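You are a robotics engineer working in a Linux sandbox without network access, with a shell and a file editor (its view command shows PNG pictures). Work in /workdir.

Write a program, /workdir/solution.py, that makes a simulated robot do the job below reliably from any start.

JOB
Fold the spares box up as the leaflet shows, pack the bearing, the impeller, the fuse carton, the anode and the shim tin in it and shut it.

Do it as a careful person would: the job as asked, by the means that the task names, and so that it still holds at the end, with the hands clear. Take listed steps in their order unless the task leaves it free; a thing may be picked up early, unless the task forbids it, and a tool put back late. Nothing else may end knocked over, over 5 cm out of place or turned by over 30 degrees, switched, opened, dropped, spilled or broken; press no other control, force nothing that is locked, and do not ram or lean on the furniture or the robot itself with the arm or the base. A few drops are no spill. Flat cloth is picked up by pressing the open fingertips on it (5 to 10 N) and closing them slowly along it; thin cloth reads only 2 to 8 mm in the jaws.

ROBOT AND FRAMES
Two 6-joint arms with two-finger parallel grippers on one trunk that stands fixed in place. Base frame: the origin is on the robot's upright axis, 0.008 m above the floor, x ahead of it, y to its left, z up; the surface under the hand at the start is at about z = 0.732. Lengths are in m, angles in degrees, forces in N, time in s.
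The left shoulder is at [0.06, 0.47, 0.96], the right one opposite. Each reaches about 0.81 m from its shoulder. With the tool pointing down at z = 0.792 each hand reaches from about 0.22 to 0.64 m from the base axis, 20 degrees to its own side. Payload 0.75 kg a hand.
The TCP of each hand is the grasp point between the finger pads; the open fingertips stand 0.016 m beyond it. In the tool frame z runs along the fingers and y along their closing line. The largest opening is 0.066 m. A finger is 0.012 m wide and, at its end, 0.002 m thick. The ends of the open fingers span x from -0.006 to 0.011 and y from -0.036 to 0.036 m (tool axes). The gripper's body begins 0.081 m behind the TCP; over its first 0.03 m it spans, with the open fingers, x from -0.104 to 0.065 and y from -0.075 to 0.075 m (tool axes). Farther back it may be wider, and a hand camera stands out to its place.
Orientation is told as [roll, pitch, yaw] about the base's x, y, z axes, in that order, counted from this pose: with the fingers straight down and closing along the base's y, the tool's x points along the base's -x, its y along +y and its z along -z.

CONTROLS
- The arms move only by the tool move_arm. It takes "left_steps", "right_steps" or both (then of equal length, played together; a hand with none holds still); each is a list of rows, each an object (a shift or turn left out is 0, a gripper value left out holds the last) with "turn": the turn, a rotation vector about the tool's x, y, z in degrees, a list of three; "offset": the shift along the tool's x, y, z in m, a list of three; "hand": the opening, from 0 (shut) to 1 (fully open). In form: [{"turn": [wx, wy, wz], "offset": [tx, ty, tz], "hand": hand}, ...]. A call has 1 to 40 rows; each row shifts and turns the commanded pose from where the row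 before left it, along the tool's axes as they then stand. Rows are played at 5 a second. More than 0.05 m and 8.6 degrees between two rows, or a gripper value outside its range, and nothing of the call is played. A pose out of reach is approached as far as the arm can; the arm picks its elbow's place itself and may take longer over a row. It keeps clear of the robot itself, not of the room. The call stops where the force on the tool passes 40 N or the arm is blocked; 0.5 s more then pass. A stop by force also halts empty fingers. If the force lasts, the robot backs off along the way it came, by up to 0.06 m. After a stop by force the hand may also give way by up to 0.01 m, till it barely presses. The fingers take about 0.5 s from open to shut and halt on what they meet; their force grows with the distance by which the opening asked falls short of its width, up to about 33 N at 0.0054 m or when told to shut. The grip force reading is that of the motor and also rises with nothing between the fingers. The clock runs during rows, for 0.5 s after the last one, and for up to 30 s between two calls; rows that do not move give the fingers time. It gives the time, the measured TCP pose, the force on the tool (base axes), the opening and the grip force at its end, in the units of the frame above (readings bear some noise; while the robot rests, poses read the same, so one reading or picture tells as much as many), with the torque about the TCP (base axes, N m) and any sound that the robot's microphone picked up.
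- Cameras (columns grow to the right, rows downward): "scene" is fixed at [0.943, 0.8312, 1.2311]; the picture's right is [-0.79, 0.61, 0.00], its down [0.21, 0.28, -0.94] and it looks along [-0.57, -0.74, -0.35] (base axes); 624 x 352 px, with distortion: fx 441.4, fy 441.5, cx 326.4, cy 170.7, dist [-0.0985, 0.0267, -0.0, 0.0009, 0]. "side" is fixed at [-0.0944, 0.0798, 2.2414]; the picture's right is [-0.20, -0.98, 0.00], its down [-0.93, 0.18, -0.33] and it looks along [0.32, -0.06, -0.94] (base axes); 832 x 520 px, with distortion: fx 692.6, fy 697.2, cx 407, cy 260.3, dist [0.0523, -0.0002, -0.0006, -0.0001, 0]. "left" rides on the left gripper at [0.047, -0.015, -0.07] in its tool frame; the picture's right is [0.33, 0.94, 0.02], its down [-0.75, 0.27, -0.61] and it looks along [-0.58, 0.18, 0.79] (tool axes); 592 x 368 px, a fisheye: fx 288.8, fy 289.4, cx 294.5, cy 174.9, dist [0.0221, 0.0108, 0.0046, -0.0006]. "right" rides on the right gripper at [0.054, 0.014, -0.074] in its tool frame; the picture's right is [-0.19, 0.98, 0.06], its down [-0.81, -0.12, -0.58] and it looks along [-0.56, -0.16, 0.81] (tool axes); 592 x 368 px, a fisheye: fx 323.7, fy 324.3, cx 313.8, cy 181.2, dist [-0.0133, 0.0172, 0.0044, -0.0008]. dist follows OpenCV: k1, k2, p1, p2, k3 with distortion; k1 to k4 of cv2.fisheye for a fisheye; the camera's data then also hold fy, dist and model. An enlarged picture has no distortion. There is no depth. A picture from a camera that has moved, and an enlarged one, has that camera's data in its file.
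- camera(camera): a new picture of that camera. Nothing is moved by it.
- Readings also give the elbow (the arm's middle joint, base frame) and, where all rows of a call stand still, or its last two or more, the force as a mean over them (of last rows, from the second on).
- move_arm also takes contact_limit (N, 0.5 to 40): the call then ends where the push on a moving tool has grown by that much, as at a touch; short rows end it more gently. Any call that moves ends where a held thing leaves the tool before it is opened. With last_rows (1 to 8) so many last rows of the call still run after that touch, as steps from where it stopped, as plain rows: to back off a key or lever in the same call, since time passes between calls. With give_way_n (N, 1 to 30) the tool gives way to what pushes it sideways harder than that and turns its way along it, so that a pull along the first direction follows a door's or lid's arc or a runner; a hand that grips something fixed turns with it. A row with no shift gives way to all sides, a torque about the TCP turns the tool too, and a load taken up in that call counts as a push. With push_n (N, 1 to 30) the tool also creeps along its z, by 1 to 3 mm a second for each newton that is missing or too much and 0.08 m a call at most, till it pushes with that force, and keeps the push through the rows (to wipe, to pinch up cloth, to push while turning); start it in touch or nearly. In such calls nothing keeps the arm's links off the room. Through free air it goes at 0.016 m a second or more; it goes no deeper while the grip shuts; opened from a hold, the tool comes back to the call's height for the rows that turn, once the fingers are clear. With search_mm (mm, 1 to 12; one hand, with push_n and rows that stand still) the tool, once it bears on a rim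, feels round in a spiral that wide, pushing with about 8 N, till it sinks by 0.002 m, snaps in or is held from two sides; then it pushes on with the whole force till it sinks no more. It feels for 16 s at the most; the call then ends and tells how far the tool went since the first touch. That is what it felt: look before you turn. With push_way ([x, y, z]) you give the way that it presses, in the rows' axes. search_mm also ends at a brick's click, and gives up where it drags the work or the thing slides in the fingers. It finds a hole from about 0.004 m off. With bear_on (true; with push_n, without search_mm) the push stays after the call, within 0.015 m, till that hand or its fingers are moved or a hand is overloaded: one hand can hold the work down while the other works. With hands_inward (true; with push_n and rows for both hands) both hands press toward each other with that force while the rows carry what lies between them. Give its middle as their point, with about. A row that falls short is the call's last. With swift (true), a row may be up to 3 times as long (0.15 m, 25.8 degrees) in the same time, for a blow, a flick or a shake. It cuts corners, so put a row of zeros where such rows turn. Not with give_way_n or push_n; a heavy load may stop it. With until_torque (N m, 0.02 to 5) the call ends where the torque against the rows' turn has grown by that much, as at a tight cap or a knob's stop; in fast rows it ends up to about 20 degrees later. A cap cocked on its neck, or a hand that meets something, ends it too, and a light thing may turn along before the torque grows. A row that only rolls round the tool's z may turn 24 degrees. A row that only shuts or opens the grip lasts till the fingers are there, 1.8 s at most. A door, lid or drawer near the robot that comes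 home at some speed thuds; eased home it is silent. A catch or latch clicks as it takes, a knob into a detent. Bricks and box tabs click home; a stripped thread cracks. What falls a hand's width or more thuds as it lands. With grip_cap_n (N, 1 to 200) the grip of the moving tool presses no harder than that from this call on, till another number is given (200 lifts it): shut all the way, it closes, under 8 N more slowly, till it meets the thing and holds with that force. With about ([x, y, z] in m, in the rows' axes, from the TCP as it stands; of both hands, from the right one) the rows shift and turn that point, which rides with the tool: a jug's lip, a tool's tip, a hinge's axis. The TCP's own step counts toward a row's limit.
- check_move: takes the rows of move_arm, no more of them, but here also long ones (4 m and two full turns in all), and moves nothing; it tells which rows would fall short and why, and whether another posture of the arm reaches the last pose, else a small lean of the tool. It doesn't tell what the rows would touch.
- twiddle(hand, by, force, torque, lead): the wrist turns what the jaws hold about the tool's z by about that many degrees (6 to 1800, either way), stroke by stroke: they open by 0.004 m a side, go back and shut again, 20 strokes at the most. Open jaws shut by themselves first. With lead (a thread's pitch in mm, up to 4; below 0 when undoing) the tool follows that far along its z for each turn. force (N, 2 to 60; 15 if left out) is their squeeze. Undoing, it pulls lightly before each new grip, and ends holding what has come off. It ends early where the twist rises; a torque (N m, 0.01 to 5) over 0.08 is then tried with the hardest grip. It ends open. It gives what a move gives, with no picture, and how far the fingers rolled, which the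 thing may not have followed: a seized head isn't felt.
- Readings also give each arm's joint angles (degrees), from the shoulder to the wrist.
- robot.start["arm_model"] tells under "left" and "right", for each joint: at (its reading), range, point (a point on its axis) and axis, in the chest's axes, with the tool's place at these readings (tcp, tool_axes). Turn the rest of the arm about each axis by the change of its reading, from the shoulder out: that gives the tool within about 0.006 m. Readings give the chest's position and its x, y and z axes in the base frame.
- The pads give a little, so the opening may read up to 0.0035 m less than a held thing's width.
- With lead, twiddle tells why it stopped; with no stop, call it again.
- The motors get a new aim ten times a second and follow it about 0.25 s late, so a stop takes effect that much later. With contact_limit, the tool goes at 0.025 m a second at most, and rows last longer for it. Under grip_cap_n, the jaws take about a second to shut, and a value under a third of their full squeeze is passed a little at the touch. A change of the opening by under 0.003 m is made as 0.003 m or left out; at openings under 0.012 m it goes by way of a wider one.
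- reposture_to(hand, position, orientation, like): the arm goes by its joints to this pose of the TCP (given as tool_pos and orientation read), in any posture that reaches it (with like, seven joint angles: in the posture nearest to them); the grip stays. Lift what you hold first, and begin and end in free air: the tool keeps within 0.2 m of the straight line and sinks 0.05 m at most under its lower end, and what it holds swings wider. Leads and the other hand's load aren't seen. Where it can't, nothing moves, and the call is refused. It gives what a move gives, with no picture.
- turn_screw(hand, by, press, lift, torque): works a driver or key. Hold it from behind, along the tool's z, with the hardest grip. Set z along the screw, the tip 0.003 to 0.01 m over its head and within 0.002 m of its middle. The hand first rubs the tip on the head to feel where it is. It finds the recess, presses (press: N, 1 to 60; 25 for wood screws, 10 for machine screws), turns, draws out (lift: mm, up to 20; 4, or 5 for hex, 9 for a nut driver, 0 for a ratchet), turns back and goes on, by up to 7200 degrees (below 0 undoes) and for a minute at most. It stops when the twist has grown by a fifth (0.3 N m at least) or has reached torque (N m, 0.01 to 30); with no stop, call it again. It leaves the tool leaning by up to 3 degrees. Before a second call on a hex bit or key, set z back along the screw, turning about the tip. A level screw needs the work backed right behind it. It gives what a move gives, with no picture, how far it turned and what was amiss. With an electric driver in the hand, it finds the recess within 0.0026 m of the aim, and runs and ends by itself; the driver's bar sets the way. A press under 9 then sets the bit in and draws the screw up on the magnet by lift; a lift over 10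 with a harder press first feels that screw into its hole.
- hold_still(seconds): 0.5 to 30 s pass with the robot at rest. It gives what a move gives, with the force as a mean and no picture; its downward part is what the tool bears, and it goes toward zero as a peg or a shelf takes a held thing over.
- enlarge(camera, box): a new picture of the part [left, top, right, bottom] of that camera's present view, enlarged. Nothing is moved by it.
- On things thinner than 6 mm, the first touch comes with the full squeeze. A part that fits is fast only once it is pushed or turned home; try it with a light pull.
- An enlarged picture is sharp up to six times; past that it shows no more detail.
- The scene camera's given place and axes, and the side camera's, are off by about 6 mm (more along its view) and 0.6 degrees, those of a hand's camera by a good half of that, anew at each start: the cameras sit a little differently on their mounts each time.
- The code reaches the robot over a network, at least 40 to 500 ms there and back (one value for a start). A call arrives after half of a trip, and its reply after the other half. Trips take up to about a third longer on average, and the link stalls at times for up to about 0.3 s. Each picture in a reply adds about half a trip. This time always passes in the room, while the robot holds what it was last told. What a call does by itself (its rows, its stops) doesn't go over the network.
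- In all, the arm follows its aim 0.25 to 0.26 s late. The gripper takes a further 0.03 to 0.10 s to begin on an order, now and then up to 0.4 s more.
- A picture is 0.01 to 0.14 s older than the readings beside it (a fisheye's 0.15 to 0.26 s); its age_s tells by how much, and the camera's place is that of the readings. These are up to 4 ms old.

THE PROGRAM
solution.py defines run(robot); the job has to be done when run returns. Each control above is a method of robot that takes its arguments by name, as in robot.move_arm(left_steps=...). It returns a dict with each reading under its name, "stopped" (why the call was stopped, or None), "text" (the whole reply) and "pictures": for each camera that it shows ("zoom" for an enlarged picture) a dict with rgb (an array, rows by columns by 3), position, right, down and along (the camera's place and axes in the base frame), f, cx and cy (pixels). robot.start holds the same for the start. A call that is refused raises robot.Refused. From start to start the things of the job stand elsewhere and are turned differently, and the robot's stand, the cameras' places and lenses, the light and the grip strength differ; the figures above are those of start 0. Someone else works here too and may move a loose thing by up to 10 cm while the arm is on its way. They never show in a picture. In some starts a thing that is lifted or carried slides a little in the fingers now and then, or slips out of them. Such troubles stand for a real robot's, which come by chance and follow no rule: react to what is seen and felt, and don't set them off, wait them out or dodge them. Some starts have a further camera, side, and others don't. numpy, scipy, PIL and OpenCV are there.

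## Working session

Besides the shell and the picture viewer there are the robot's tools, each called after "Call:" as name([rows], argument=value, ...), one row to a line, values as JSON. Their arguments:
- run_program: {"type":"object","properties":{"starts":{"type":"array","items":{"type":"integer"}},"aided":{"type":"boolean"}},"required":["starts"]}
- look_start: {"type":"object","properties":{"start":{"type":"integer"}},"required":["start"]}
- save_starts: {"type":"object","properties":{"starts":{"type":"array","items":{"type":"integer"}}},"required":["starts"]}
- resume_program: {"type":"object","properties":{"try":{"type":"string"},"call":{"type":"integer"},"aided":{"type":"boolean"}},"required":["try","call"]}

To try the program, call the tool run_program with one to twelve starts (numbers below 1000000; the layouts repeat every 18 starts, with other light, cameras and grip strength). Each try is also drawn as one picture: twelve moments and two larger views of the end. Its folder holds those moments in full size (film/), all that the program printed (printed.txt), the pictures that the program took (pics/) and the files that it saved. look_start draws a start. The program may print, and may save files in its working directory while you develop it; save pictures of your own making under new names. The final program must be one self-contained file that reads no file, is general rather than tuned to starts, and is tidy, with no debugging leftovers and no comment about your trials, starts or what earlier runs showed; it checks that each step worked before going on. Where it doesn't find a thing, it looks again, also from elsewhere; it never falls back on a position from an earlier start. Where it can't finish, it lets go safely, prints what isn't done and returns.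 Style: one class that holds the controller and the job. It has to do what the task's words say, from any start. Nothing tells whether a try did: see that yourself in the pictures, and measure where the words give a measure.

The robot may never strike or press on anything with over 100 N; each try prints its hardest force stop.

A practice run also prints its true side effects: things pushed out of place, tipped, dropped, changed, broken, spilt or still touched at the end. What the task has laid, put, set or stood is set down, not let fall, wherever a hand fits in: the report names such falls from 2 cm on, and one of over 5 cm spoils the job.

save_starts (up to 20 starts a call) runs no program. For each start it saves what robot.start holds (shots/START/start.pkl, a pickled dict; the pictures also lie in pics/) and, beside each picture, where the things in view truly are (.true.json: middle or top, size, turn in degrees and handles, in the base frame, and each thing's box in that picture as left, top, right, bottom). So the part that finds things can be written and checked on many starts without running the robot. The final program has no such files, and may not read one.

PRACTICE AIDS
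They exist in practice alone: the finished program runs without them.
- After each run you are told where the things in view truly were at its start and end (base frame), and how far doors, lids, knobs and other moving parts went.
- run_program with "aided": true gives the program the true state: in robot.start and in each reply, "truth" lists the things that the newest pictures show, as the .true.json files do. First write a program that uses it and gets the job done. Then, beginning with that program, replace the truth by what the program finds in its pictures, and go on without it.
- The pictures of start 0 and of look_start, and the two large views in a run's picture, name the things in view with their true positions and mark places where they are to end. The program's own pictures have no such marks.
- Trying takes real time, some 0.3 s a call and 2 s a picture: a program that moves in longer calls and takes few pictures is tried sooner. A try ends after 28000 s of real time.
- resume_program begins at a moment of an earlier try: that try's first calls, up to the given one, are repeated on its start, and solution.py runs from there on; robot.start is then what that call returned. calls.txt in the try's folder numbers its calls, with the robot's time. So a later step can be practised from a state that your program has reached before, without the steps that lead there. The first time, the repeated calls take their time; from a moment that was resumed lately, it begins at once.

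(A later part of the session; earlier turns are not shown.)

```bash
cd /workdir && cat src/b_motion.py src/c_see.py src/d_look.py
```

```text
class SparesBox:
    """The controller and the job. A step that goes wrong raises RuntimeError."""

    def __init__(self, robot):
        self.robot, self.reply = robot, robot.start
        self.aim, self.sent = {}, {}  # joint angles meant, and joint angles commanded for them
        self.way = {hand: np.zeros(6) for hand in HANDS}  # the way each joint moved last
        self.trim = {hand: 0 for hand in HANDS}  # extra shoulder command of a pressing hand
        self.adrift = set(HANDS)  # hands whose commanded pose is known only roughly
        self.clicks = 0
        self.zero = {hand: np.zeros(6) for hand in HANDS}  # true joint angles less their readings
        self.mount = {hand: np.eye(4) for hand in HANDS}  # true place of each camera in its given one
        self.stand = {hand: np.eye(4) for hand in HANDS}  # takes each arm from its given place to its true one
        self.seats, self.colours = {}, {}  # each camera's given place on its hand, and the tints it sees
        self.busy = None  # a hand that has to stay where it is, though it neither grips nor presses
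        self.box, self.leaflet, self.table, self.spares = None, None, None, {}
        self.angles = dict.fromkeys(PANELS, 0.)

    # ------------------------------------------------------------ moving

    def call(self, name, **arguments):
        reply = getattr(self.robot, name)(**arguments)
        if "left_tool_pos" in reply:
            self.reply = reply
        self.clicks += sum(line.count("click") for line in reply["text"].splitlines() if line.startswith("heard"))
        return reply

    def opening(self, hand):
        return 1000 * self.reply[hand + "_opening"]

    def read_pose(self, hand):
        roll, pitch, heading = self.reply[hand + "_orientation"]
        place = 1000 * np.array(self.reply[hand + "_tool_pos"])
        return at(*place) @ rz(heading) @ ry(pitch) @ rx(roll) @ ry(180) @ TCP_TO_HAND

    def true_joints(self, hand):
        return joints(hand, self.read_pose(hand)) + self.zero[hand]

    def postures(self, hand, poses):
        """Joint angles for poses of the base frame."""
        return joints(hand, inv(self.stand[hand]) @ poses)

    def reached(self, hand):
        return inv(self.box) @ self.stand[hand] @ forward(hand, self.true_joints(hand))

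    def aimed(self, hand):
        return inv(self.box) @ self.stand[hand] @ forward(hand, self.aim[hand])

    def command(self, hand, q):
        return q - self.zero[hand] - lag(hand, q, self.way[hand]) + [0, self.trim[hand], 0, 0, 0, 0]

    def anchor(self, hand, q):
        """Give the arm an absolute command in free air, since rows only tell changes."""
        tcp = forward(hand, q) @ inv(TCP_TO_HAND)
        orientation = Rotation.from_matrix((tcp @ ry(180))[:3, :3]).as_euler("xyz", degrees=True)
        self.call("reposture_to", hand=hand, position=(tcp[:3, 3] / 1000).tolist(), orientation=orientation.tolist(),
                  like=np.insert(q * JOINT_SIGN[hand], 2, 0).tolist())
        self.sent[hand], self.way[hand] = q, np.zeros(6)
        self.aim[hand] = q + self.zero[hand] + lag(hand, q, self.way[hand])
        self.adrift.discard(hand)

    def rows_to(self, hand, command, opening):
        whole = to_vector(inv(forward(hand, self.sent[hand])) @ forward(hand, command))
        count = 1 + int(max(norm(whole[:3]) / 45, norm(whole[3:]) / 8))
        tcps = forward(hand, np.linspace(self.sent[hand], command, count + 1)) @ inv(TCP_TO_HAND)
        self.sent[hand] = command
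        grip = {} if opening is None else {"hand": float(np.clip(opening / JAWS, 0, 1))}
        return [{"offset": (v[:3] / 1000).tolist(), "turn": v[3:].tolist(), **grip}
                for v in to_vector(inv(tcps[:-1]) @ tcps[1:])]

    def play(self, hand, path, openings=None, **options):
        """Move through joint angles, a row each, with commands that allow for the joints' lag."""
        waiting = []
        for q, opening in zip(path, np.broadcast_to(openings, len(path))):
            change = q - self.aim[hand]
            way = np.where(np.abs(change) > .01, np.sign(change), self.way[hand])
            if self.trim[hand]:
                way[1] = 1
            reverses = way[1] != self.way[hand][1] and abs(change[1]) > .17
            self.way[hand] = way
            if reverses:
                waiting.append((self.command(hand, self.aim[hand]), opening))
            waiting.append((self.command(hand, q), opening))
            self.aim[hand] = q
        while waiting:
            rows, owners = [], []
            for index, (command, opening) in enumerate(waiting):
                if len(rows) > 34:
                    break
                rows += self.rows_to(hand, command, opening)
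                owners += [index] * (len(rows) - len(owners))
            stopped = self.call("move_arm", **{hand + "_steps": rows}, **options)["stopped"]
            if not stopped:
                waiting = waiting[owners[-1] + 1:]
                continue
            # A stop resets the commands of both hands to where they are.
            for each in HANDS:
                self.sent[each] = joints(each, self.read_pose(each))
                self.adrift.add(each)
            if "left the tool" not in stopped:
                self.aim[hand], self.trim[hand] = self.true_joints(hand), 0
                raise RuntimeError(stopped)
            self.play(OTHER[hand], [self.aim[OTHER[hand]]])
            row = next((int(word) for word in stopped.split() if word.isdigit()), 1)
            waiting = waiting[owners[min(max(row, 1), len(owners)) - 1]:]

    def go(self, hand, poses, openings=None, step=12, **options):
        """Move in straight lines through poses of the box frame; a list of openings goes with the poses."""
        poses = np.reshape(poses, (-1, 4, 4))
        last, path, marks = self.aimed(hand), [], [0]
        for pose in poses:
            change = to_vector(inv(last) @ pose)
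            count = int(max(1, np.ceil(norm(change[:3]) / step - .01), np.ceil(norm(change[3:]) / 6.5)))
            path += [last @ from_vector(change * (i + 1) / count) for i in range(count)]
            marks.append(len(path))
            last = pose
        if np.ndim(openings):
            openings = np.interp(np.arange(len(path)) + 1, marks, np.r_[self.opening(hand), openings])
        path = self.postures(hand, self.box @ np.array(path))
        if self.joint_room(hand, path).min() < -18 or np.abs(np.diff([self.aim[hand], *path], axis=0)).max() > 60:
            raise RuntimeError(f"the {hand} hand does not reach")
        self.play(hand, path, openings, **options)

    def grip(self, hand, opening, force=200):
        self.play(hand, [self.aim[hand]], opening, grip_cap_n=force)
        return self.opening(hand)

    def give(self, hand):
        """Degrees by which the shoulder yields to a newton under the fingertips."""
        return norm((forward(hand, self.aim[hand])[:3, 3] - SHOULDER[hand])[:2]) / SHOULDER_STIFFNESS

    def deflection(self, hand):
        """How far each joint is from where it would rest in free air."""
        return joints(hand, self.read_pose(hand)) - self.sent[hand] - lag(hand, self.aim[hand], self.way[hand])

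    def set_press(self, hand, force):
        """Press down by the shoulder alone from the next move on; a lower Cartesian aim would drag the card."""
        self.trim[hand] = force * self.give(hand) + .3 if force else 0

    def press(self, hand, force):
        self.set_press(hand, force)
        for _ in range(4):
            self.play(hand, [self.aim[hand]])
            missing = force * self.give(hand) + self.deflection(hand)[1]
            if missing < .17:
                return
            self.trim[hand] += 1.15 * missing
        raise RuntimeError(f"the {hand} hand finds nothing to press on")

    def rise(self, hand, height, opening=None):
        self.set_press(hand, 0)
        pose = self.aimed(hand)
        if pose[2, 3] < height - 8:
            self.go(hand, at(z=height - pose[2, 3]) @ pose, opening, step=20)

    # ------------------------------------------------------------ planning

    def joint_room(self, hand, q):
        read = q - self.zero[hand]
        return 3 * np.minimum(read - JOINT_LOW, JOINT_HIGH - read).min(-1)

    def scene_distance(self, points):
        """Distance from the leaflet, the stand behind it, and the ribs of the wall at the top's right end."""
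        width, height = LEAFLET_SIZE
        local = apply(inv(self.leaflet), points)
        return np.min([beyond(apply(ry(-LEAFLET_LEAN), local), (0, -width / 2, -20), (200, width / 2, height)),
                       beyond(local, *REAR_STAND), local[..., 1] - self.table[0, 1] - RIB_DEPTH], 0)

    def room(self, hand, q, opening=JAWS, alone=True, off_box=False, loaded=False):
        """Least margin of the arm at these joint angles: to its limits, the robot, the top and what stands there."""
        given, radii = balls(hand, q, opening, loaded)
        centres = apply(self.stand[hand], given)
        height = centres[..., 2] - self.box[2, 3]
        commanded, _ = balls(hand, q - self.zero[hand], opening, loaded)
        gaps = [beyond(centres, *PLATE) - 4, beyond(commanded, *PLATE) - 18,
                np.where(np.arange(len(radii)) < 8, np.inf, height)]
        if self.leaflet is not None:
            gaps.append(self.scene_distance(centres))
        for place in self.spares.values():
            gaps.append(np.maximum(norm(centres[..., :2] - place[:2, 3]) - 28, height - 21))
        if off_box:
            gaps.append(box_distance(apply(inv(self.box), centres), self.angles, PIECES[1:]))
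        margin = np.minimum((np.min(gaps, 0) - radii).min(-1), self.joint_room(hand, q))
        return margin if alone else np.minimum(margin, self.gap_to_other(hand, given, radii) - 10)

    def gap_to_other(self, hand, centres, radii):
        others, sizes = balls(OTHER[hand], self.aim[OTHER[hand]], self.opening(OTHER[hand]))
        return ((norm(centres[..., None, :] - others) - sizes).min(-1) - radii).min(-1)

    def merits(self, hand, paths, boxes, opening=JAWS, **context):
        """Margin of each path (choices, poses) with the box at each place, less a little for later choices."""
        q = self.postures(hand, boxes[..., None, None, :, :] @ paths)
        margin = self.room(hand, q, opening, **context).min(-1)
        wraps = np.abs(np.diff(q, axis=-2)).max((-1, -2), initial=0) > 150
        return np.minimum(margin, 25) - 100 * wraps - np.linspace(0, 5, len(paths))

    def choose(self, hand, paths, opening=JAWS):
        """The variant of a stroke that leaves the arm the most room; the other hand makes way if it is free."""
        other = OTHER[hand]
        free = not self.trim[other] and self.busy != other and self.opening(other) > 15
        merits = self.merits(hand, paths, self.box, opening, alone=free)
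        require(merits.max() > -10, f"there is no room for the {hand} hand")
        path = paths[merits.argmax()]
        if free and self.gap_to_other(hand, *balls(hand, self.postures(hand, self.box @ path), JAWS)).min() < 45:
            self.park(other)
        return path

    def choose_hand(self, paths):
        hand = max(HANDS[::-1], key=lambda each: self.merits(each, paths, self.box).max())
        return hand, self.choose(hand, paths)

    def travel(self, hand, pose, opening=JAWS):
        """Go to a pose of the box frame by the shortest route through free air; an opening of None keeps the grip."""
        self.set_press(hand, 0)
        start, end = self.box @ self.aimed(hand), self.box @ pose
        routes = []
        for lift in (0, 25, 55, 95, 145, 200):
            high_start, high_end = (at(z=max(start[2, 3], end[2, 3]) + lift - each[2, 3]) @ each for each in (start, end))
            for via in ([high_start], [high_end], [high_start, high_end], [high_start, HOME[hand], high_end]):
                stops = self.postures(hand, np.array([start, *via, end]))
                path = np.vstack([np.linspace(a, b, 1 + int(np.ceil(norm((b - a) * [2, 2, 1.5, 1, 1, 1]) / 7)))[1:]
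                                  for a, b in zip(stops, stops[1:])] + [stops[-1:]])
                margin = self.room(hand, path, max(opening or 0, self.opening(hand)), alone=False, off_box=True,
                                   loaded=opening is None)
                margin = np.minimum(margin, forward(hand, path)[:, 2, 3] - self.box[2, 3] - 15)
                routes.append((len(path) + (np.maximum(22 - margin, 0) ** 2).sum() / 10, path))
        if hand in self.adrift or np.abs(self.deflection(hand) / [.5, 1.3, .9, 1, 1, 1]).max() > 1:
            try:
                self.anchor(hand, self.sent[hand])
            except self.robot.Refused:
                pass
        self.play(hand, min(routes, key=lambda route: route[0])[1], opening)

    def park(self, hand):
        if norm(forward(hand, self.aim[hand])[:3, 3] - HOME[hand][:3, 3]) > 30:
            self.travel(hand, inv(self.box) @ HOME[hand])

    # ------------------------------------------------------------ seeing

    def snap(self, hand):
        """A picture of the hand's camera, with what is needed to place it."""
        picture = dict(self.call("camera", camera=hand)["pictures"][hand])
        u, _, v = np.linalg.svd(np.column_stack([picture["right"], picture["down"], picture["along"]]))
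        given = at(*1000 * np.array(picture["position"]))
        given[:3, :3] = u @ v
        self.seats[hand] = inv(self.read_pose(hand)) @ given
        picture.update(hand=hand, q=joints(hand, self.read_pose(hand)), opening=self.opening(hand), seat=self.seats[hand])
        return picture

    def camera(self, picture):
        hand = picture["hand"]
        return self.stand[hand] @ forward(hand, picture["q"] + self.zero[hand]) @ picture["seat"] @ self.mount[hand]

    def fingers(self, picture):
        """Mask of the hand's own fingers."""
        mask = np.zeros(picture["rgb"].shape[:2], "u1")
        for g in SIDES:
            corners = (FINGER_HULL + [0, picture["opening"] / 2, 0]) * [1, g, 1]
            corners = np.linspace(corners[:, None], corners[None], 5).reshape(-1, 3)
            pixels = project(picture, apply(inv(picture["seat"] @ self.mount[picture["hand"]]), corners))
            cv2.fillConvexPoly(mask, cv2.convexHull(pixels.round().astype("i4")), 1)
        return grow(mask, 7)

    @staticmethod
    def tints(picture):
        """Smoothed picture, its redness (against green) and its warmth (red against blue)."""
        smooth = cv2.GaussianBlur(picture["rgb"].astype("f4"), (0, 0), .8) + 4
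        return smooth, np.log(smooth[..., 0] / smooth[..., 1]), np.log(smooth[..., 0] / smooth[..., 2])

    def learn_colours(self, picture):
        """How the top and the card look to this camera: the two tints that fill the work area."""
        smooth, redness, warmth = self.tints(picture)
        rows, columns = np.nonzero(~self.fingers(picture) & (smooth.max(2) > 50))
        x, y, _ = on_plane(self.camera(picture), rays(picture, np.c_[columns, rows]), self.box[2, 3]).T
        near = (x > 200) & (x < 480) & (np.abs(y) < 400)
        rows, columns = rows[near], columns[near]
        red = redness[rows, columns]
        top, card = np.percentile(red, [10, 90])
        for _ in range(5):
            is_card = red > (top + card) / 2
            top, card = np.median(red[~is_card]), np.median(red[is_card])
        self.colours[picture["hand"]] = top, card, np.median(warmth[rows, columns][is_card])

    def label(self, picture):
        """Add masks of card and top to a picture, and the rays to the edges between them."""
        smooth, redness, warmth = self.tints(picture)
        top_red, card_red, card_warmth = self.colours[picture["hand"]]
        share, clear = (redness - top_red) / (card_red - top_red), ~self.fingers(picture)
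        card = grow(shrink(clear & (share > .6) & (warmth > .6 * card_warmth) & (smooth[..., 0] > 42), 3), 3)
        top = clear & (share < .3) & (smooth[..., 1] > 30)
        rows, columns = np.nonzero(card & ~shrink(card, 3) & grow(shrink(top, 3), 11) & shrink(clear, 9))
        keep = slice(None, None, 1 + len(rows) // 450)
        rows, columns = rows[keep], columns[keep]
        signal = smooth[..., 0] - .7 * np.exp(top_red) * smooth[..., 1]
        across = unit(np.stack([cv2.Sobel(signal, -1, i, 1 - i, ksize=5)[rows, columns] for i in (1, 0)], -1))
        samples = np.c_[columns, rows][:, None] + np.arange(-3, 3.01, .25)[:, None] * across[:, None]
        profile = map_coordinates(signal, [samples[..., 1], samples[..., 0]], mode="nearest")
        steepest = samples[np.arange(len(samples)), np.gradient(profile, axis=1).argmax(1)]
        edges = rays(picture, steepest)
        picture.update(card=card, top=top, clear=clear, edges=edges, outward=unit(rays(picture, steepest - across) - edges))
        return picture

    def from_above(self, picture, image, points):
        """Values of an image at points (rows, columns, 3) of the base frame; 0 outside it."""
        pixels = project(picture, apply(inv(self.camera(picture)), points)).astype("f4")
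        return cv2.remap(image.astype("f4"), pixels[..., 0], pixels[..., 1], cv2.INTER_LINEAR)

    def search(self, evidence, template, angles, cell):
        """Where a template, drawn for each angle, best matches a map of the top."""
        xs, ys = np.arange(-200, 1000, cell), np.arange(-800, 800, cell)
        seen = evidence(np.stack(np.broadcast_arrays(xs, ys[:, None], self.box[2, 3]), -1)).astype("f4")
        half = 390 // cell
        offsets = cell * np.arange(-half, half + 1)
        drawn = template(np.stack(np.broadcast_arrays(offsets, offsets[:, None], 0), -1)).astype("f4")
        matches = []
        for angle in angles:
            turned = cv2.warpAffine(drawn, cv2.getRotationMatrix2D((half, half), -angle, 1), drawn.shape)
            score = cv2.matchTemplate(seen, turned, cv2.TM_CCORR) / np.abs(drawn).sum()
            row, column = np.unravel_index(score.argmax(), score.shape)
            matches.append((score.max(), at(xs[column + half], ys[row + half], self.box[2, 3]) @ rz(angle)))
        return max(matches, key=lambda match: match[0])

    def search_blank(self, pictures):
        def evidence(points):
            return np.clip(sum(self.from_above(p, p["card"] * 1. - p["top"], points) for p in pictures), -1, 1)

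        def template(points):
            distance = box_distance(points, {})
            return 2. * (distance < 0) - (distance < 40)

        return self.search(evidence, template, range(-60, 61, 3), 5)[1]

    def locate_camera(self, picture, blank):
        """Fit the camera's pose over the flat blank; tells whether the outline matched."""
        guess, spread = inv(blank) @ self.camera(picture), np.array([20, 20, 20, 4, 4, 4])
        x, slopes, misses = fit_outline([picture], lambda v: ([inv(guess @ from_vector(v))], {}), spread)
        doubt = 2 * inv(slopes.T @ slopes + np.diag(.1 / spread ** 2)) + np.diag([.4, .4, .4, .15, .15, .15]) ** 2
        picture.update(over_blank=guess @ from_vector(x), weight=np.linalg.cholesky(inv(doubt)).T)
        return len(misses) > 80 and np.mean(np.abs(misses) < 1) > .8

    def fingertips(self, pictures):
        """Rays to the corners of the open fingertips, which stay dark in all pictures of one camera."""
        first = pictures[0]
        light = np.percentile([picture["rgb"].max(2) for picture in pictures], 70, axis=0)
        corners = []
        for g in SIDES:
            tip, inner = project(first, apply(inv(first["seat"]), np.array([TIP_CORNER, (12, 38, 5)]) * [1, g, 1]))
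            left, top = tip.round().astype(int) - 35
            patch = light[top:top + 70, left:left + 70]
            dark = np.argwhere(patch < np.mean(np.percentile(patch, [2, 70])))[:, ::-1] + [left, top]
            corners.append(dark[np.argsort(dark @ (inner - tip))[:14]].mean(0))
        return rays(first, corners)

    def calibrate(self, pictures, tips=()):
        """Joint offsets, the places of the arms and their cameras, and that of the blank, from located pictures of it."""
        spread = np.array([1, .5, .5, 3, 2, 2, 4, 4, 4, .45, .45, .45, 3, 3, 2, .4, .4, .1])
        height = self.box[2, 3]

        def misses(x):
            self.box = at(*x[:3]) @ rz(x[3])
            parts = [[(x[2] - height) / 10], x[4:]]
            for hand, v in zip(HANDS, x[4:].reshape(2, -1) * spread):
                self.zero[hand], self.mount[hand] = v[:6], from_vector(v[6:12])
                self.stand[hand] = at(*SHOULDER[hand]) @ from_vector(v[12:]) @ inv(at(*SHOULDER[hand]))
            parts += [p["weight"] @ to_vector(inv(self.box @ p["over_blank"]) @ self.camera(p)) for p in pictures]
            for hand, sights in zip(HANDS, tips):
                corners = apply(inv(self.seats[hand] @ self.mount[hand]), TIP_CORNER * np.array([(1, g, 1) for g in SIDES]))
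                parts.append((corners - sights * norm(corners)[:, None]).ravel() / .8)
            return np.concatenate(parts)

        fit = least_squares(misses, np.r_[self.box[:3, 3], yaw(self.box), np.zeros(36)], loss="soft_l1", f_scale=2,
                            x_scale=np.r_[5, 5, 5, np.ones(37)], max_nfev=30, ftol=1e-4)
        return np.median(np.abs(misses(fit.x)[37:]))

    def calibration_poses(self, hand, taken, count):
        """Views of the blank whose postures differ most from each other and from those taken."""
        random = np.random.default_rng(0)
        n = 3000
        turned = tool(0, 0, 0, random.uniform(-35, 25, n), random.uniform(-15, 50, n) * (1 if hand == LEFT else -1),
                      random.uniform(-180, 180, n))
        poses = at(random.uniform(-150, 150, n), random.uniform(-220, 280, n), random.uniform(50, 130, n)) @ turned
        corners = np.vstack(prisms(np.eye(4), {}))
        corners = corners[(np.abs(corners[:, 0]) > 125) | (corners[:, 1] < -184) | (corners[:, 1] > 300)]
        corners = corners[apply(self.box, corners)[:, 0] > PLATE[1, 0] + 20]
        columns, rows = np.moveaxis(project(taken[0], apply(inv(poses @ taken[0]["seat"]), corners)), -1, 0)
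        in_view = map_coordinates(taken[0]["clear"] * 1., [rows, columns], order=0)
        both_sides = np.minimum(in_view @ (corners[:, 0] > 0), in_view @ (corners[:, 0] < 0))
        q = self.postures(hand, self.box @ poses)
        good = (self.room(hand, q, alone=False) > 30) & ((self.box @ poses @ taken[0]["seat"])[:, 0, 3] > 220)
        shown = in_view.sum(1) + 2 * np.minimum(both_sides, 8)
        good &= shown >= np.percentile(shown[good], 70)
        poses, q = poses[good], q[good] * [2.5, 2, 1.5, 1, 1, .6]
        known, picks = [p["q"] * [2.5, 2, 1.5, 1, 1, .6] for p in taken], []
        for _ in range(min(count, len(q))):
            picks.append(norm(q[:, None] - np.array(known)).min(1).argmax())
            known.append(q[picks[-1]])
        return poses[sorted(picks, key=lambda i: q[i, 5])]

    def find_leaflet(self, pictures):
        """The leaflet's foot: the front edge of the strip of the top that paper hides from every view."""
        def evidence(points):
            papers = []
            for p in pictures:
                blue = self.tints(p)[0][..., 2]
                papers.append(p["clear"] & ~p["top"] & ~p["card"] & (blue > 1.2 * np.median(blue[p["top"]])))
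            hidden = sum(self.from_above(p, paper, points) for p, paper in zip(pictures, papers))
            bare = sum(self.from_above(p, shrink(p["top"], 3), points) for p in pictures)
            return (hidden - 3 * bare) / (hidden + 3 * bare + .5)

        def template(points):
            depth, along = points[..., 0], np.abs(points[..., 1]) - LEAFLET_SIZE[0] / 2
            return np.where((depth > 0) & (along < 0), 1, -1) * (np.abs(depth) < 15) * (along < 40)

        score, foot = self.search(evidence, template, np.arange(-45, 60.), 3)
        return foot if score > .25 else None

    def find_table(self, pictures):
        """Least and greatest x and y, in the leaflet's frame, of the part of the top that has been seen."""
        grid = np.stack(np.broadcast_arrays(np.arange(-500, 200, 5), np.arange(-800, 800, 5)[:, None], 0), -1)
        votes = sum(self.from_above(p, p["top"] * 2. - p["clear"], apply(self.leaflet, grid)) for p in pictures)
        return np.percentile(grid[grow(shrink(votes > 0, 9), 9)][:, :2], [.5, 99.5], axis=0)

    def find_furniture(self, pictures):
        self.leaflet = self.find_leaflet(pictures)
        require(self.leaflet is not None, "the leaflet is not to be seen")
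        self.table = self.find_table(pictures)

    def survey(self):
        """Find the blank and the leaflet, and calibrate both arms on the blank's outline."""
        self.box = at(z=732)
        for hand in HANDS:
            self.anchor(hand, joints(hand, HOME[hand]))
        pictures, located = [], []
        for hand, g in ((LEFT, 1), (RIGHT, -1)):
            own = []
            for x, y, heading in ((420, 330, 0), (400, 110, -10), (260, 80, 0), (280, 330, -25)):
                self.travel(hand, inv(self.box) @ tool(x, g * y, 1000, 0, g * 8, g * heading))
                own.append(self.snap(hand))
            self.learn_colours(own[2])
            blank = self.search_blank([self.label(picture) for picture in own])
            located += [picture for picture in own if self.locate_camera(picture, blank)]
            pictures += own
        if len({picture["hand"] for picture in located}) < 2:
            raise RuntimeError("the blank is not to be seen")
        self.box = blank
        self.calibrate(located)
        self.find_furniture(pictures)
        for hand in HANDS:
            for pose in self.calibration_poses(hand, [p for p in pictures if p["hand"] == hand], 9):
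                self.travel(hand, pose)
                pictures.append(self.label(self.snap(hand)))
                if self.locate_camera(pictures[-1], self.box):
                    located.append(pictures[-1])
            self.park(hand)
            self.calibrate(located)
        located = [picture for picture in pictures if self.locate_camera(picture, self.box)]
        tips = [self.fingertips([picture for picture in pictures if picture["hand"] == hand]) for hand in HANDS]
        require(len(located) > 9 and self.calibrate(located, tips) < 1.5, "the blank's outline does not match")
        self.find_furniture(pictures)
        self.find_spares(pictures)


    def view(self, hand, target, direction, distance):
        """A picture of a point of the box frame, from as near that direction as the arm easily gets."""
        random = np.random.default_rng(0)
        back = unit(unit(np.array(direction, float)) + random.normal(0, .2, (600, 3)))
        cameras = (at(*(target + distance * random.uniform(.9, 1.2, (600, 1)) * back).T)
                   @ rz(atan2(back[:, 1], back[:, 0])) @ ry(180 + np.degrees(np.arccos(back[:, 2])))
                   @ rz(random.uniform(-180, 180, 600)) @ rx(-10))
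        poses = cameras @ inv(self.seats[hand])
        q = self.postures(hand, self.box @ poses)
        margin = np.minimum(self.room(hand, q, alone=False, off_box=True), poses[:, 2, 3] - 25)
        others, sizes = balls(OTHER[hand], self.aim[OTHER[hand]], JAWS)
        sightline = apply(self.box, np.linspace(target, cameras[:, :3, 3], 7, axis=1))
        hidden = (norm(sightline[:, :, None] - others) - sizes).min((1, 2)) < 15
        costs = (3 * np.maximum(25 - margin, 0) + 60 * norm(back - unit(np.array(direction, float))) + 40 * hidden
                 + .1 * norm(q - self.aim[hand]))
        self.travel(hand, poses[costs.argmin()])
        return self.label(self.snap(hand))

    def views_of(self, hand, panel):
        """Two pictures of a panel, from directions that show both its angle and the box's place."""
        frames = panel_frames(self.angles)
        middle = apply(frames[panel], dict(PIECES[::-1])[panel]).mean(0)
        own = 1 if hand == LEFT else -1
        return [self.view(hand, .8 * middle, direction, 220) for direction in ((.25, .35 * own, 1), (-.5, .8 * own, 1))]
```

```bash
cd /workdir && cat src/e_job.py
```

```text
    # ------------------------------------------------------------ placing the box

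    def spare_gaps(self, boxes):
        """Distance of each spare's middle from the footprint of the box at these places."""
        outline = np.vstack(prisms(np.eye(4), self.angles))[:, :2]
        middles = apply(inv(boxes), [place[:3, 3] for place in self.spares.values()])
        return beyond(middles[..., :2], outline.min(0) + 15, outline.max(0) - 15) - 15

    def place_costs(self, boxes, strokes, gap):
        """How badly the strokes and the box itself lack room with the box at each place."""
        costs = 0
        for *choices, opening in strokes:
            merit = np.max([self.merits(hand, paths[:, np.unique(np.linspace(1, paths.shape[1] - 1, 7).astype(int))],
                                        boxes, opening).max(-1) for hand, paths in choices], 0)
            costs = costs + np.maximum(10 - merit, 0) ** 2 + 4 * np.maximum(-merit, 0) ** 2
        outline = stretches(np.eye(4), self.angles)[::7, 0]
        for share in (.35, .7, 1):
            points = apply(self.box + share * (boxes - self.box), outline)
            margin = np.minimum(self.scene_distance(points), beyond(points, PLATE[0] + (0, 0, 765), PLATE[1])).min(-1)
            costs += 3 * np.maximum(8 * share - margin, 0) ** 2
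        costs += .2 * (np.maximum(gap - self.spare_gaps(boxes), 0) ** 2).sum(-1)
        corners = apply(inv(self.leaflet) @ boxes, PIECES[0][1])
        return costs + np.maximum(self.table[0, 0] + 15 - corners[..., 0].min(-1), 0) ** 2

    def make_room(self, strokes, gap=35):
        """Shift the box to where the strokes can be made, `gap` from the spares, unless it is there already.

        Each stroke is given as its choices (hand, variants), followed by the opening of the jaws.
        """
        random, flat = np.random.default_rng(0), self.angles["far side"] < 50
        for _ in range(3):
            best, cost = self.box, .8 * self.place_costs(self.box[None], strokes, gap)[0] - 80
            for spread in (1, .8, .5, .3, .2, .1) if cost > 0 else ():
                x, y, angle = random.normal(0, spread * np.array([[35], [70], [0 if flat else 14]]), (3, 70))
                boxes = at(x, y) @ best @ rz(angle)
                costs = self.place_costs(boxes, strokes, gap) + .2 * norm(to_vector(inv(self.box) @ boxes))
                if costs.min() < cost:
                    best, cost = boxes[costs.argmin()], costs.min()
            if best is self.box:
                return
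            (self.drag if flat else self.carry)(inv(self.box) @ best)

    def drag(self, move):
        """Slide the flat blank under two fingertips, set ahead of its middle so that it does not turn."""
        self.let_go()
        way = unit(move[:3, 3])
        paths = at(*45 * way) @ holding((0,), (55,), (0, -15, 15, -30, 30), (-90, 90))
        hand, path = self.choose_hand(np.concatenate([paths, at(*9 * way) @ move @ paths[:, -1:]], 1))
        self.hold(hand, path[None, :-1], 10)
        self.go(hand, path[-1], step=6)
        self.box = self.box @ move
        self.rise(hand, 75)
        self.look(hand)

    def carry(self, move):
        """Lift the box a little by its front wall, or by its far side before that is made, and set it down elsewhere."""
        self.let_go()
        if self.angles["inner wall"] > 80:
            hand, on, lift = RIGHT, self.take_wall(move), at(z=12)
        else:
            paths = side_grip((20, -20, 35, -35), (45, 0))
            hand, path = self.choose_hand(np.concatenate([paths, move @ paths[:, -1:]], 1))
            on, lift = path[2], at(z=7)
            self.travel(hand, path[0])
            self.go(hand, path[1:3])
            self.take_sheet(hand)
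        self.park(OTHER[hand])
        self.go(hand, [lift @ on, lift @ move @ on, move @ on], step=8)
        self.box = self.box @ move
        self.grip(hand, 50)
        self.rise(hand, 75)
        self.look(hand)

    def hold(self, hand, paths, force=22):
        """Pin the box down with both open fingertips, unless that hand is doing so."""
        if self.trim[hand] and hand not in self.adrift:
            return
        self.rise(hand, 75)
        path = self.choose(hand, paths)
        self.travel(hand, path[0])
        self.go(hand, path[1:], step=20)
        self.press(hand, force)

    def take_wall(self, move=np.eye(4)):
        """The right hand grips the finished front wall so that it can make that move with it."""
        above, on, _ = self.choose(RIGHT, np.concatenate([wall_grip(), move @ wall_grip()[:, 1:]], 1), 30)
        self.travel(RIGHT, above, 30)
        self.go(RIGHT, on, step=15)
        require(5 < self.grip(RIGHT, 0) < 14, "the front wall is not in the jaws")
        return on

    def take_sheet(self, hand=LEFT):
        require(.8 < self.grip(hand, 0) < 6, "the card is not in the jaws")

    def feel_height(self, hand, path, expected):
        """Come down by the first three poses till the fingertips touch; gives the others, shifted by what was felt."""
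        self.go(hand, path[1:3], step=15)
        self.press(hand, 7)
        self.set_press(hand, 0)
        return at(z=np.clip(self.reached(hand)[2, 3] - expected, -5, 5)) @ path[3:]

    # ------------------------------------------------------------ folding

    def prise(self, panel):
        """Lift a flat panel far enough that it stays off the top."""
        for roll in (-2.8, -4.2, -1.5, -3.5, -5.5, -.5):
            if self.angles[panel] > 7:
                return
            self.let_go()
            hand, path = self.choose_hand(straddle(panel))
            poses, openings = straddle_stroke(panel, path[0], roll)
            self.travel(hand, poses[0])
            self.go(hand, poses[1:3], step=15)
            self.press(hand, 26)
            if self.grip(hand, 53, 12) > 55:
                self.go(hand, poses[3:-5], openings[3:-5])
            self.set_press(hand, 4)
            self.grip(hand, self.opening(hand) + 6, 12)
            if np.allclose(self.aimed(hand), poses[-6], atol=.1):
                self.go(hand, poses[-5:], openings[-5:])
            self.rise(hand, 75, JAWS)
            self.look(hand, **{panel: 14})
        require(self.angles[panel] > 7, f"the {panel} does not come off the top")

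    def fold_side(self, g):
        side, ends = SIDES[g] + " side", {RIGHT: -1, LEFT: 1}
        pins = {hand: holding((-15 * g, 25), (55 * end,), (30 * end, 40 * end), (-90, 90)) for hand, end in ends.items()}
        self.make_room([(*[(hand, straddle(side)) for hand in HANDS], JAWS), *[(each, JAWS) for each in pins.items()],
                        (*[(hand, side_sweep(g, end)) for hand, end in ends.items()], JAWS)])
        self.prise(side)
        sweeps = {hand: side_sweep(g, end, self.angles[side]) for hand, end in ends.items()}
        hand = max(ends, key=lambda each: self.merits(each, sweeps[each], self.box).max())
        self.hold(OTHER[hand], pins[OTHER[hand]])
        path = self.choose(hand, sweeps[hand])
        self.travel(hand, path[0])
        path = self.feel_height(hand, path, 1.5)
        self.go(hand, path[:-4], step=8, grip_cap_n=200)
        self.call("hold_still", seconds=1)
        self.go(hand, path[-4:])
        self.let_go()
        self.look(hand, **{side: 75})
        require(self.angles[side] > 64, f"the {side} has not stayed up")

    def fold_front_ear(self, g):
        side, ear = SIDES[g] + " side", SIDES[g] + " front ear"
        pin = holding((0,), (45,), (28, 38), (90, -90))
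        self.make_room([((RIGHT, stroke), JAWS) for stroke in (ear_sweep(1, -1), ear_sweep(-1, -1), straddle("wall top"),
                                                               wall_lift(), roll_over())]
                       + [((LEFT, pin), JAWS), ((LEFT, side_grip()), 30)])
        self.hold(LEFT, pin)
        path = self.choose(RIGHT, ear_sweep(g, -1))
        self.travel(RIGHT, path[0])
        self.go(RIGHT, path[1:])
        self.look(RIGHT, **{ear: 62, side: self.angles[side]})
        require(self.angles[ear] > 50, f"the {ear} has not stayed in")

    def raise_front_wall(self):
        self.prise("wall top")
        self.hold(LEFT, holding((0,), (45,), (28, 38), (90,)))
        path = self.choose(RIGHT, wall_lift(), 40)
        self.travel(RIGHT, path[0], 40)
        self.go(RIGHT, path[1:], step=9, grip_cap_n=200)
        self.let_go()
        self.look(RIGHT, **{"front wall": 45, "wall top": 15})
        require(self.angles["front wall"] > 28, "the front wall has not stayed up")

    def roll_front_wall(self):
        path = self.choose(LEFT, side_grip())
        self.travel(LEFT, path[0])
        self.go(LEFT, path[1:])
        self.take_sheet()
        self.press(LEFT, 9)
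        path, openings = self.choose(RIGHT, roll_over()), ROLL_OVER[:, 6] - ROLL_OVER[:, 7]
        self.travel(RIGHT, path[0])
        for rows, force in ((slice(1, 6), 200), (slice(6, 10), 12), (slice(10, 18), 200), (slice(18, 19), 200),
                            (slice(19, None), 200)):
            self.go(RIGHT, path[rows], openings[rows], step=6, grip_cap_n=force)
        doubled = 5 < self.opening(RIGHT) < 13
        self.grip(RIGHT, 30)
        self.let_go()
        require(doubled, "the inner wall has not come down")
        self.angles.update(FRONT_FOLDED)
        self.look(RIGHT)

    def seat_tabs(self):
        """Pinch the double wall and rock it, which draws the inner wall down, till its tabs click."""
        if self.clicks:
            return
        on = self.take_wall()
        for rock in (9, 9, 12, 12, 15, 15, 15, 15):
            self.grip(RIGHT, 18)
            if self.clicks:
                break
            self.go(RIGHT, at(z=-7) @ on)
            self.grip(RIGHT, 0, 12)
            self.go(RIGHT, at(0, -78.4, 15) @ rx(-np.linspace(3, rock, 3)) @ at(0, 78.4, -22) @ on)
        self.grip(RIGHT, 30)
        self.go(RIGHT, [on, at(z=55) @ on], step=20)
        self.look(RIGHT)
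        require(self.clicks, "the tabs have not clicked")

    def fold_back_ear(self, g):
        ear, lid = SIDES[g] + " back ear", lid_frame(36, 2)
        self.make_room([((LEFT, stroke), 45) for each in SIDES for stroke in
                        (ear_sweep(each, 1), ear_pinch(each), wing_lift(each, lid), wing_pinch(each, lid))]
                       + [((RIGHT, wall_grip()), 30), ((RIGHT, BACK_PIN), JAWS), ((LEFT, lid_lift()), 30)])
        self.hold(RIGHT, holding((0,), (-45,), (-20, -30), (-90, 90)))
        if self.angles[ear] < 55:
            path = self.choose(LEFT, ear_sweep(g, 1))
            self.travel(LEFT, path[0])
            self.go(LEFT, path[1:])
            self.angles[ear] = 70
        path, openings = self.choose(LEFT, ear_pinch(g), 45), EAR_PINCH[:, 3]
        self.travel(LEFT, path[0], openings[0])
        self.go(LEFT, path[1:], openings[1:], step=15, grip_cap_n=200)
        doubled = 4.5 < self.grip(LEFT, 0) < 11
        self.grip(LEFT, 14)
        self.go(LEFT, [*path[-2:1:-1], at(0, -20) @ path[0]], [*openings[-2:1:-1], openings[0]], step=15)
        self.look(LEFT, **{ear: 92})
        require(doubled, f"the {ear} was not pressed flat")

    def raise_back_wall(self):
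        self.let_go()
        path = self.choose(LEFT, lid_lift(), 30)
        self.travel(LEFT, path[0])
        on = self.take_wall(tipped(20))
        self.go(RIGHT, tipped(20) @ on)
        try:
            self.go(LEFT, path[1:3], step=20)
            self.take_sheet()
            self.go(RIGHT, tipped(8) @ on)
            self.go(LEFT, path[3])
        finally:
            self.go(RIGHT, on)
        self.grip(RIGHT, 30)
        self.hold(RIGHT, holding((0,), (35,), (-25, -35), (-90, -70)), 25)
        self.go(LEFT, path[4:-1], step=20)
        self.grip(LEFT, 40)
        self.go(LEFT, path[-1], step=20)
        self.rise(RIGHT, 75)
        self.look(LEFT, **{"back wall": 36, "lid": 2})
        require(self.angles["back wall"] > 20, "the back wall has not stayed up")

    def open_lid(self):
        return lid_frame(self.angles["back wall"], self.angles["lid"])

    def look_at_lid(self, **expected):
        self.look(LEFT, **expected, **{name: self.angles[name] for name in ("back wall", "lid")})

    def fold_wing(self, g):
        wing = SIDES[g] + " wing"
        if self.angles[wing] < 25:
            self.hold(RIGHT, BACK_PIN, 27)
            path = self.choose(LEFT, wing_lift(g, self.open_lid(), self.angles[wing]), 20)
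            self.travel(LEFT, path[0], 45)
            self.go(LEFT, path[1], step=20)
            self.take_sheet()
            self.go(LEFT, path[2:-1])
            self.grip(LEFT, 22)
            self.go(LEFT, path[-1], step=20)
            self.look_at_lid(**{wing: 40})
        self.hold(RIGHT, BACK_PIN, 27)
        path, openings = self.choose(LEFT, wing_pinch(g, self.open_lid()), 30), WING_PINCH[:, 3]
        self.travel(LEFT, path[0], openings[0])
        self.go(LEFT, path[1], step=20)
        self.go(LEFT, path[2:], openings[2:], step=6, grip_cap_n=200)
        self.grip(LEFT, 0)
        self.grip(LEFT, 16)
        self.go(LEFT, path[-2:3:-1], openings[-2:3:-1] + 10)
        self.go(LEFT, path[0] @ inv(path[1]) @ path[4], step=20)
        self.look_at_lid(**{wing: 90})
        require(self.angles[wing] > 81, f"the {wing} has not stayed in")

    def fold_flap(self):
        self.hold(RIGHT, BACK_PIN, 27)
        path = self.choose(LEFT, flap_fold(self.angles["back wall"], self.angles["lid"], self.angles["flap"]), 20)
        self.travel(LEFT, path[0], 45)
        self.go(LEFT, path[1], step=20)
        self.take_sheet()
        self.go(LEFT, path[2:-1])
        self.grip(LEFT, 26)
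        self.go(LEFT, path[-1], step=20)
        self.rise(RIGHT, 75)
        self.look_at_lid(flap=53)
        require(self.angles["flap"] > 38, "the flap has not stayed in")

    # ------------------------------------------------------------ packing and shutting

    def plan_packing(self, name, place):
        """The hand, its opening, the grasp and the pose in the box that leave the most room."""
        length, width, _ = SPARES[name]
        free = [slot for slot in SLOTS
                if all(norm((self.box @ slot - other)[:2, 3]) > 45 for other in self.spares.values())] or [SLOTS[-1]]
        headings = range(0, 360, 30 if length == width else 90)
        above, plans = at(z=np.array([8, 60])), []
        for hand, pitch, span in product(HANDS, PITCHES, {width, length}):
            choices = [(heading, roll) for roll in (0, 10, -10, 20, -20) for heading in headings
                       if length == width or bool(heading % 180) == (span == length)]
            starts = np.array([inv(self.box) @ place @ grasp(heading, pitch, roll) for heading, roll in choices])
            rooms = self.merits(hand, above @ starts[:, None], self.box, min(span + 22, JAWS), off_box=True)
            rooms = np.minimum(rooms, 16) - [.6 * abs(roll) for _, roll in choices]
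            ends = np.array([slot @ grasp(heading, pitch) for slot in free for heading in range(0, 360, 15)])
            fits = self.merits(hand, above @ ends[:, None], self.box, span + 6, off_box=True)
            fits = np.minimum(fits, 8) + .02 * fits - 5 * (norm(ends[:, :2, 3]) < 20)
            merit = rooms.max() + 1.5 * fits.max() - abs(pitch) / 8 - 15 * (span > width)
            plans.append((merit, hand, span, starts[rooms.argmax()], ends[fits.argmax()]))
        return max(plans, key=lambda plan: plan[0])[1:]

    def pack(self, name):
        if name == "bearing":
            self.make_room([((LEFT, lid_push()), 30), ((RIGHT, flap_tuck()[0]), 45), ((RIGHT, wall_grip()), 30)], gap=75)
        place = self.spares.pop(name)
        hand = self.plan_packing(name, place)[0]
        self.park(OTHER[hand])
        place = self.sight(hand, name, place)
        hand, span, start, end = self.plan_packing(name, place)
        self.travel(hand, at(z=50) @ start, min(span + 22, JAWS))
        self.spares[name] = place
        self.go(hand, start, step=15)
        require(self.grip(hand, 0, SPARES[name][2]) > 12, f"the {name} is not in the jaws")
        self.go(hand, at(z=32) @ start)
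        self.travel(hand, at(z=70) @ end, None)
        self.go(hand, [at(z=10) @ end, at(z=-2) @ end])
        self.grip(hand, self.opening(hand) + 8)
        self.go(hand, at(z=65) @ end, step=20)
        self.spares[name] = at(*(self.box @ end @ at(z=7))[:2, 3], self.box[2, 3])
        self.look(hand)

    def shut(self):
        push, back = self.choose(LEFT, lid_push(), 30), self.choose(RIGHT, BACKSTOP)
        self.travel(RIGHT, back[0])
        self.go(RIGHT, back[1])
        self.travel(LEFT, at(0, 60, 10) @ push[0], 0)
        self.go(LEFT, push, np.interp(LID_PUSH[:, 0], [30, 70], [0, JAWS]), grip_cap_n=200)
        self.go(RIGHT, back[0], step=20)
        self.busy = LEFT
        self.look(RIGHT, **{"flap": self.angles["flap"], "lid": 57, "back wall": 90})
        tuck, openings = flap_tuck()
        tuck = self.choose(RIGHT, tuck, 45)
        self.travel(RIGHT, tuck[0], openings[0])
        self.go(RIGHT, tuck[1:], openings[1:], step=5, grip_cap_n=200)
        self.go(LEFT, at(0, 20, 50) @ self.aimed(LEFT))
        self.busy = None
        self.rise(RIGHT, 110)
        self.look(RIGHT, **{"lid": 92, "back wall": 88, "flap": 87})
        require(self.angles["back wall"] + self.angles["lid"] > 176, "the lid has not stayed shut")

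    # ------------------------------------------------------------ the job

    def let_go(self):
        """Open both hands and take them out of the box."""
        self.busy = None
        for hand in HANDS:
            self.set_press(hand, 0)
            if self.opening(hand) < 22:
                self.grip(hand, 26)
            self.rise(hand, 75)

    def steps(self):
        def both(task, step):
            return [(task.format(name), step, g) for g, name in SIDES.items()]

        return [("find the blank", self.survey),
                *both("fold up the {} side", self.fold_side), *both("fold in the {} front ear", self.fold_front_ear),
                ("raise the front wall", self.raise_front_wall), ("roll the front wall over", self.roll_front_wall),
                ("seat the tabs", self.seat_tabs), *both("fold in the {} back ear", self.fold_back_ear),
                ("raise the back wall", self.raise_back_wall), *both("fold in the {} wing", self.fold_wing),
                ("fold in the flap", self.fold_flap), *[("pack the " + name, self.pack, name) for name in SPARES],
                ("shut the lid", self.shut)]
```

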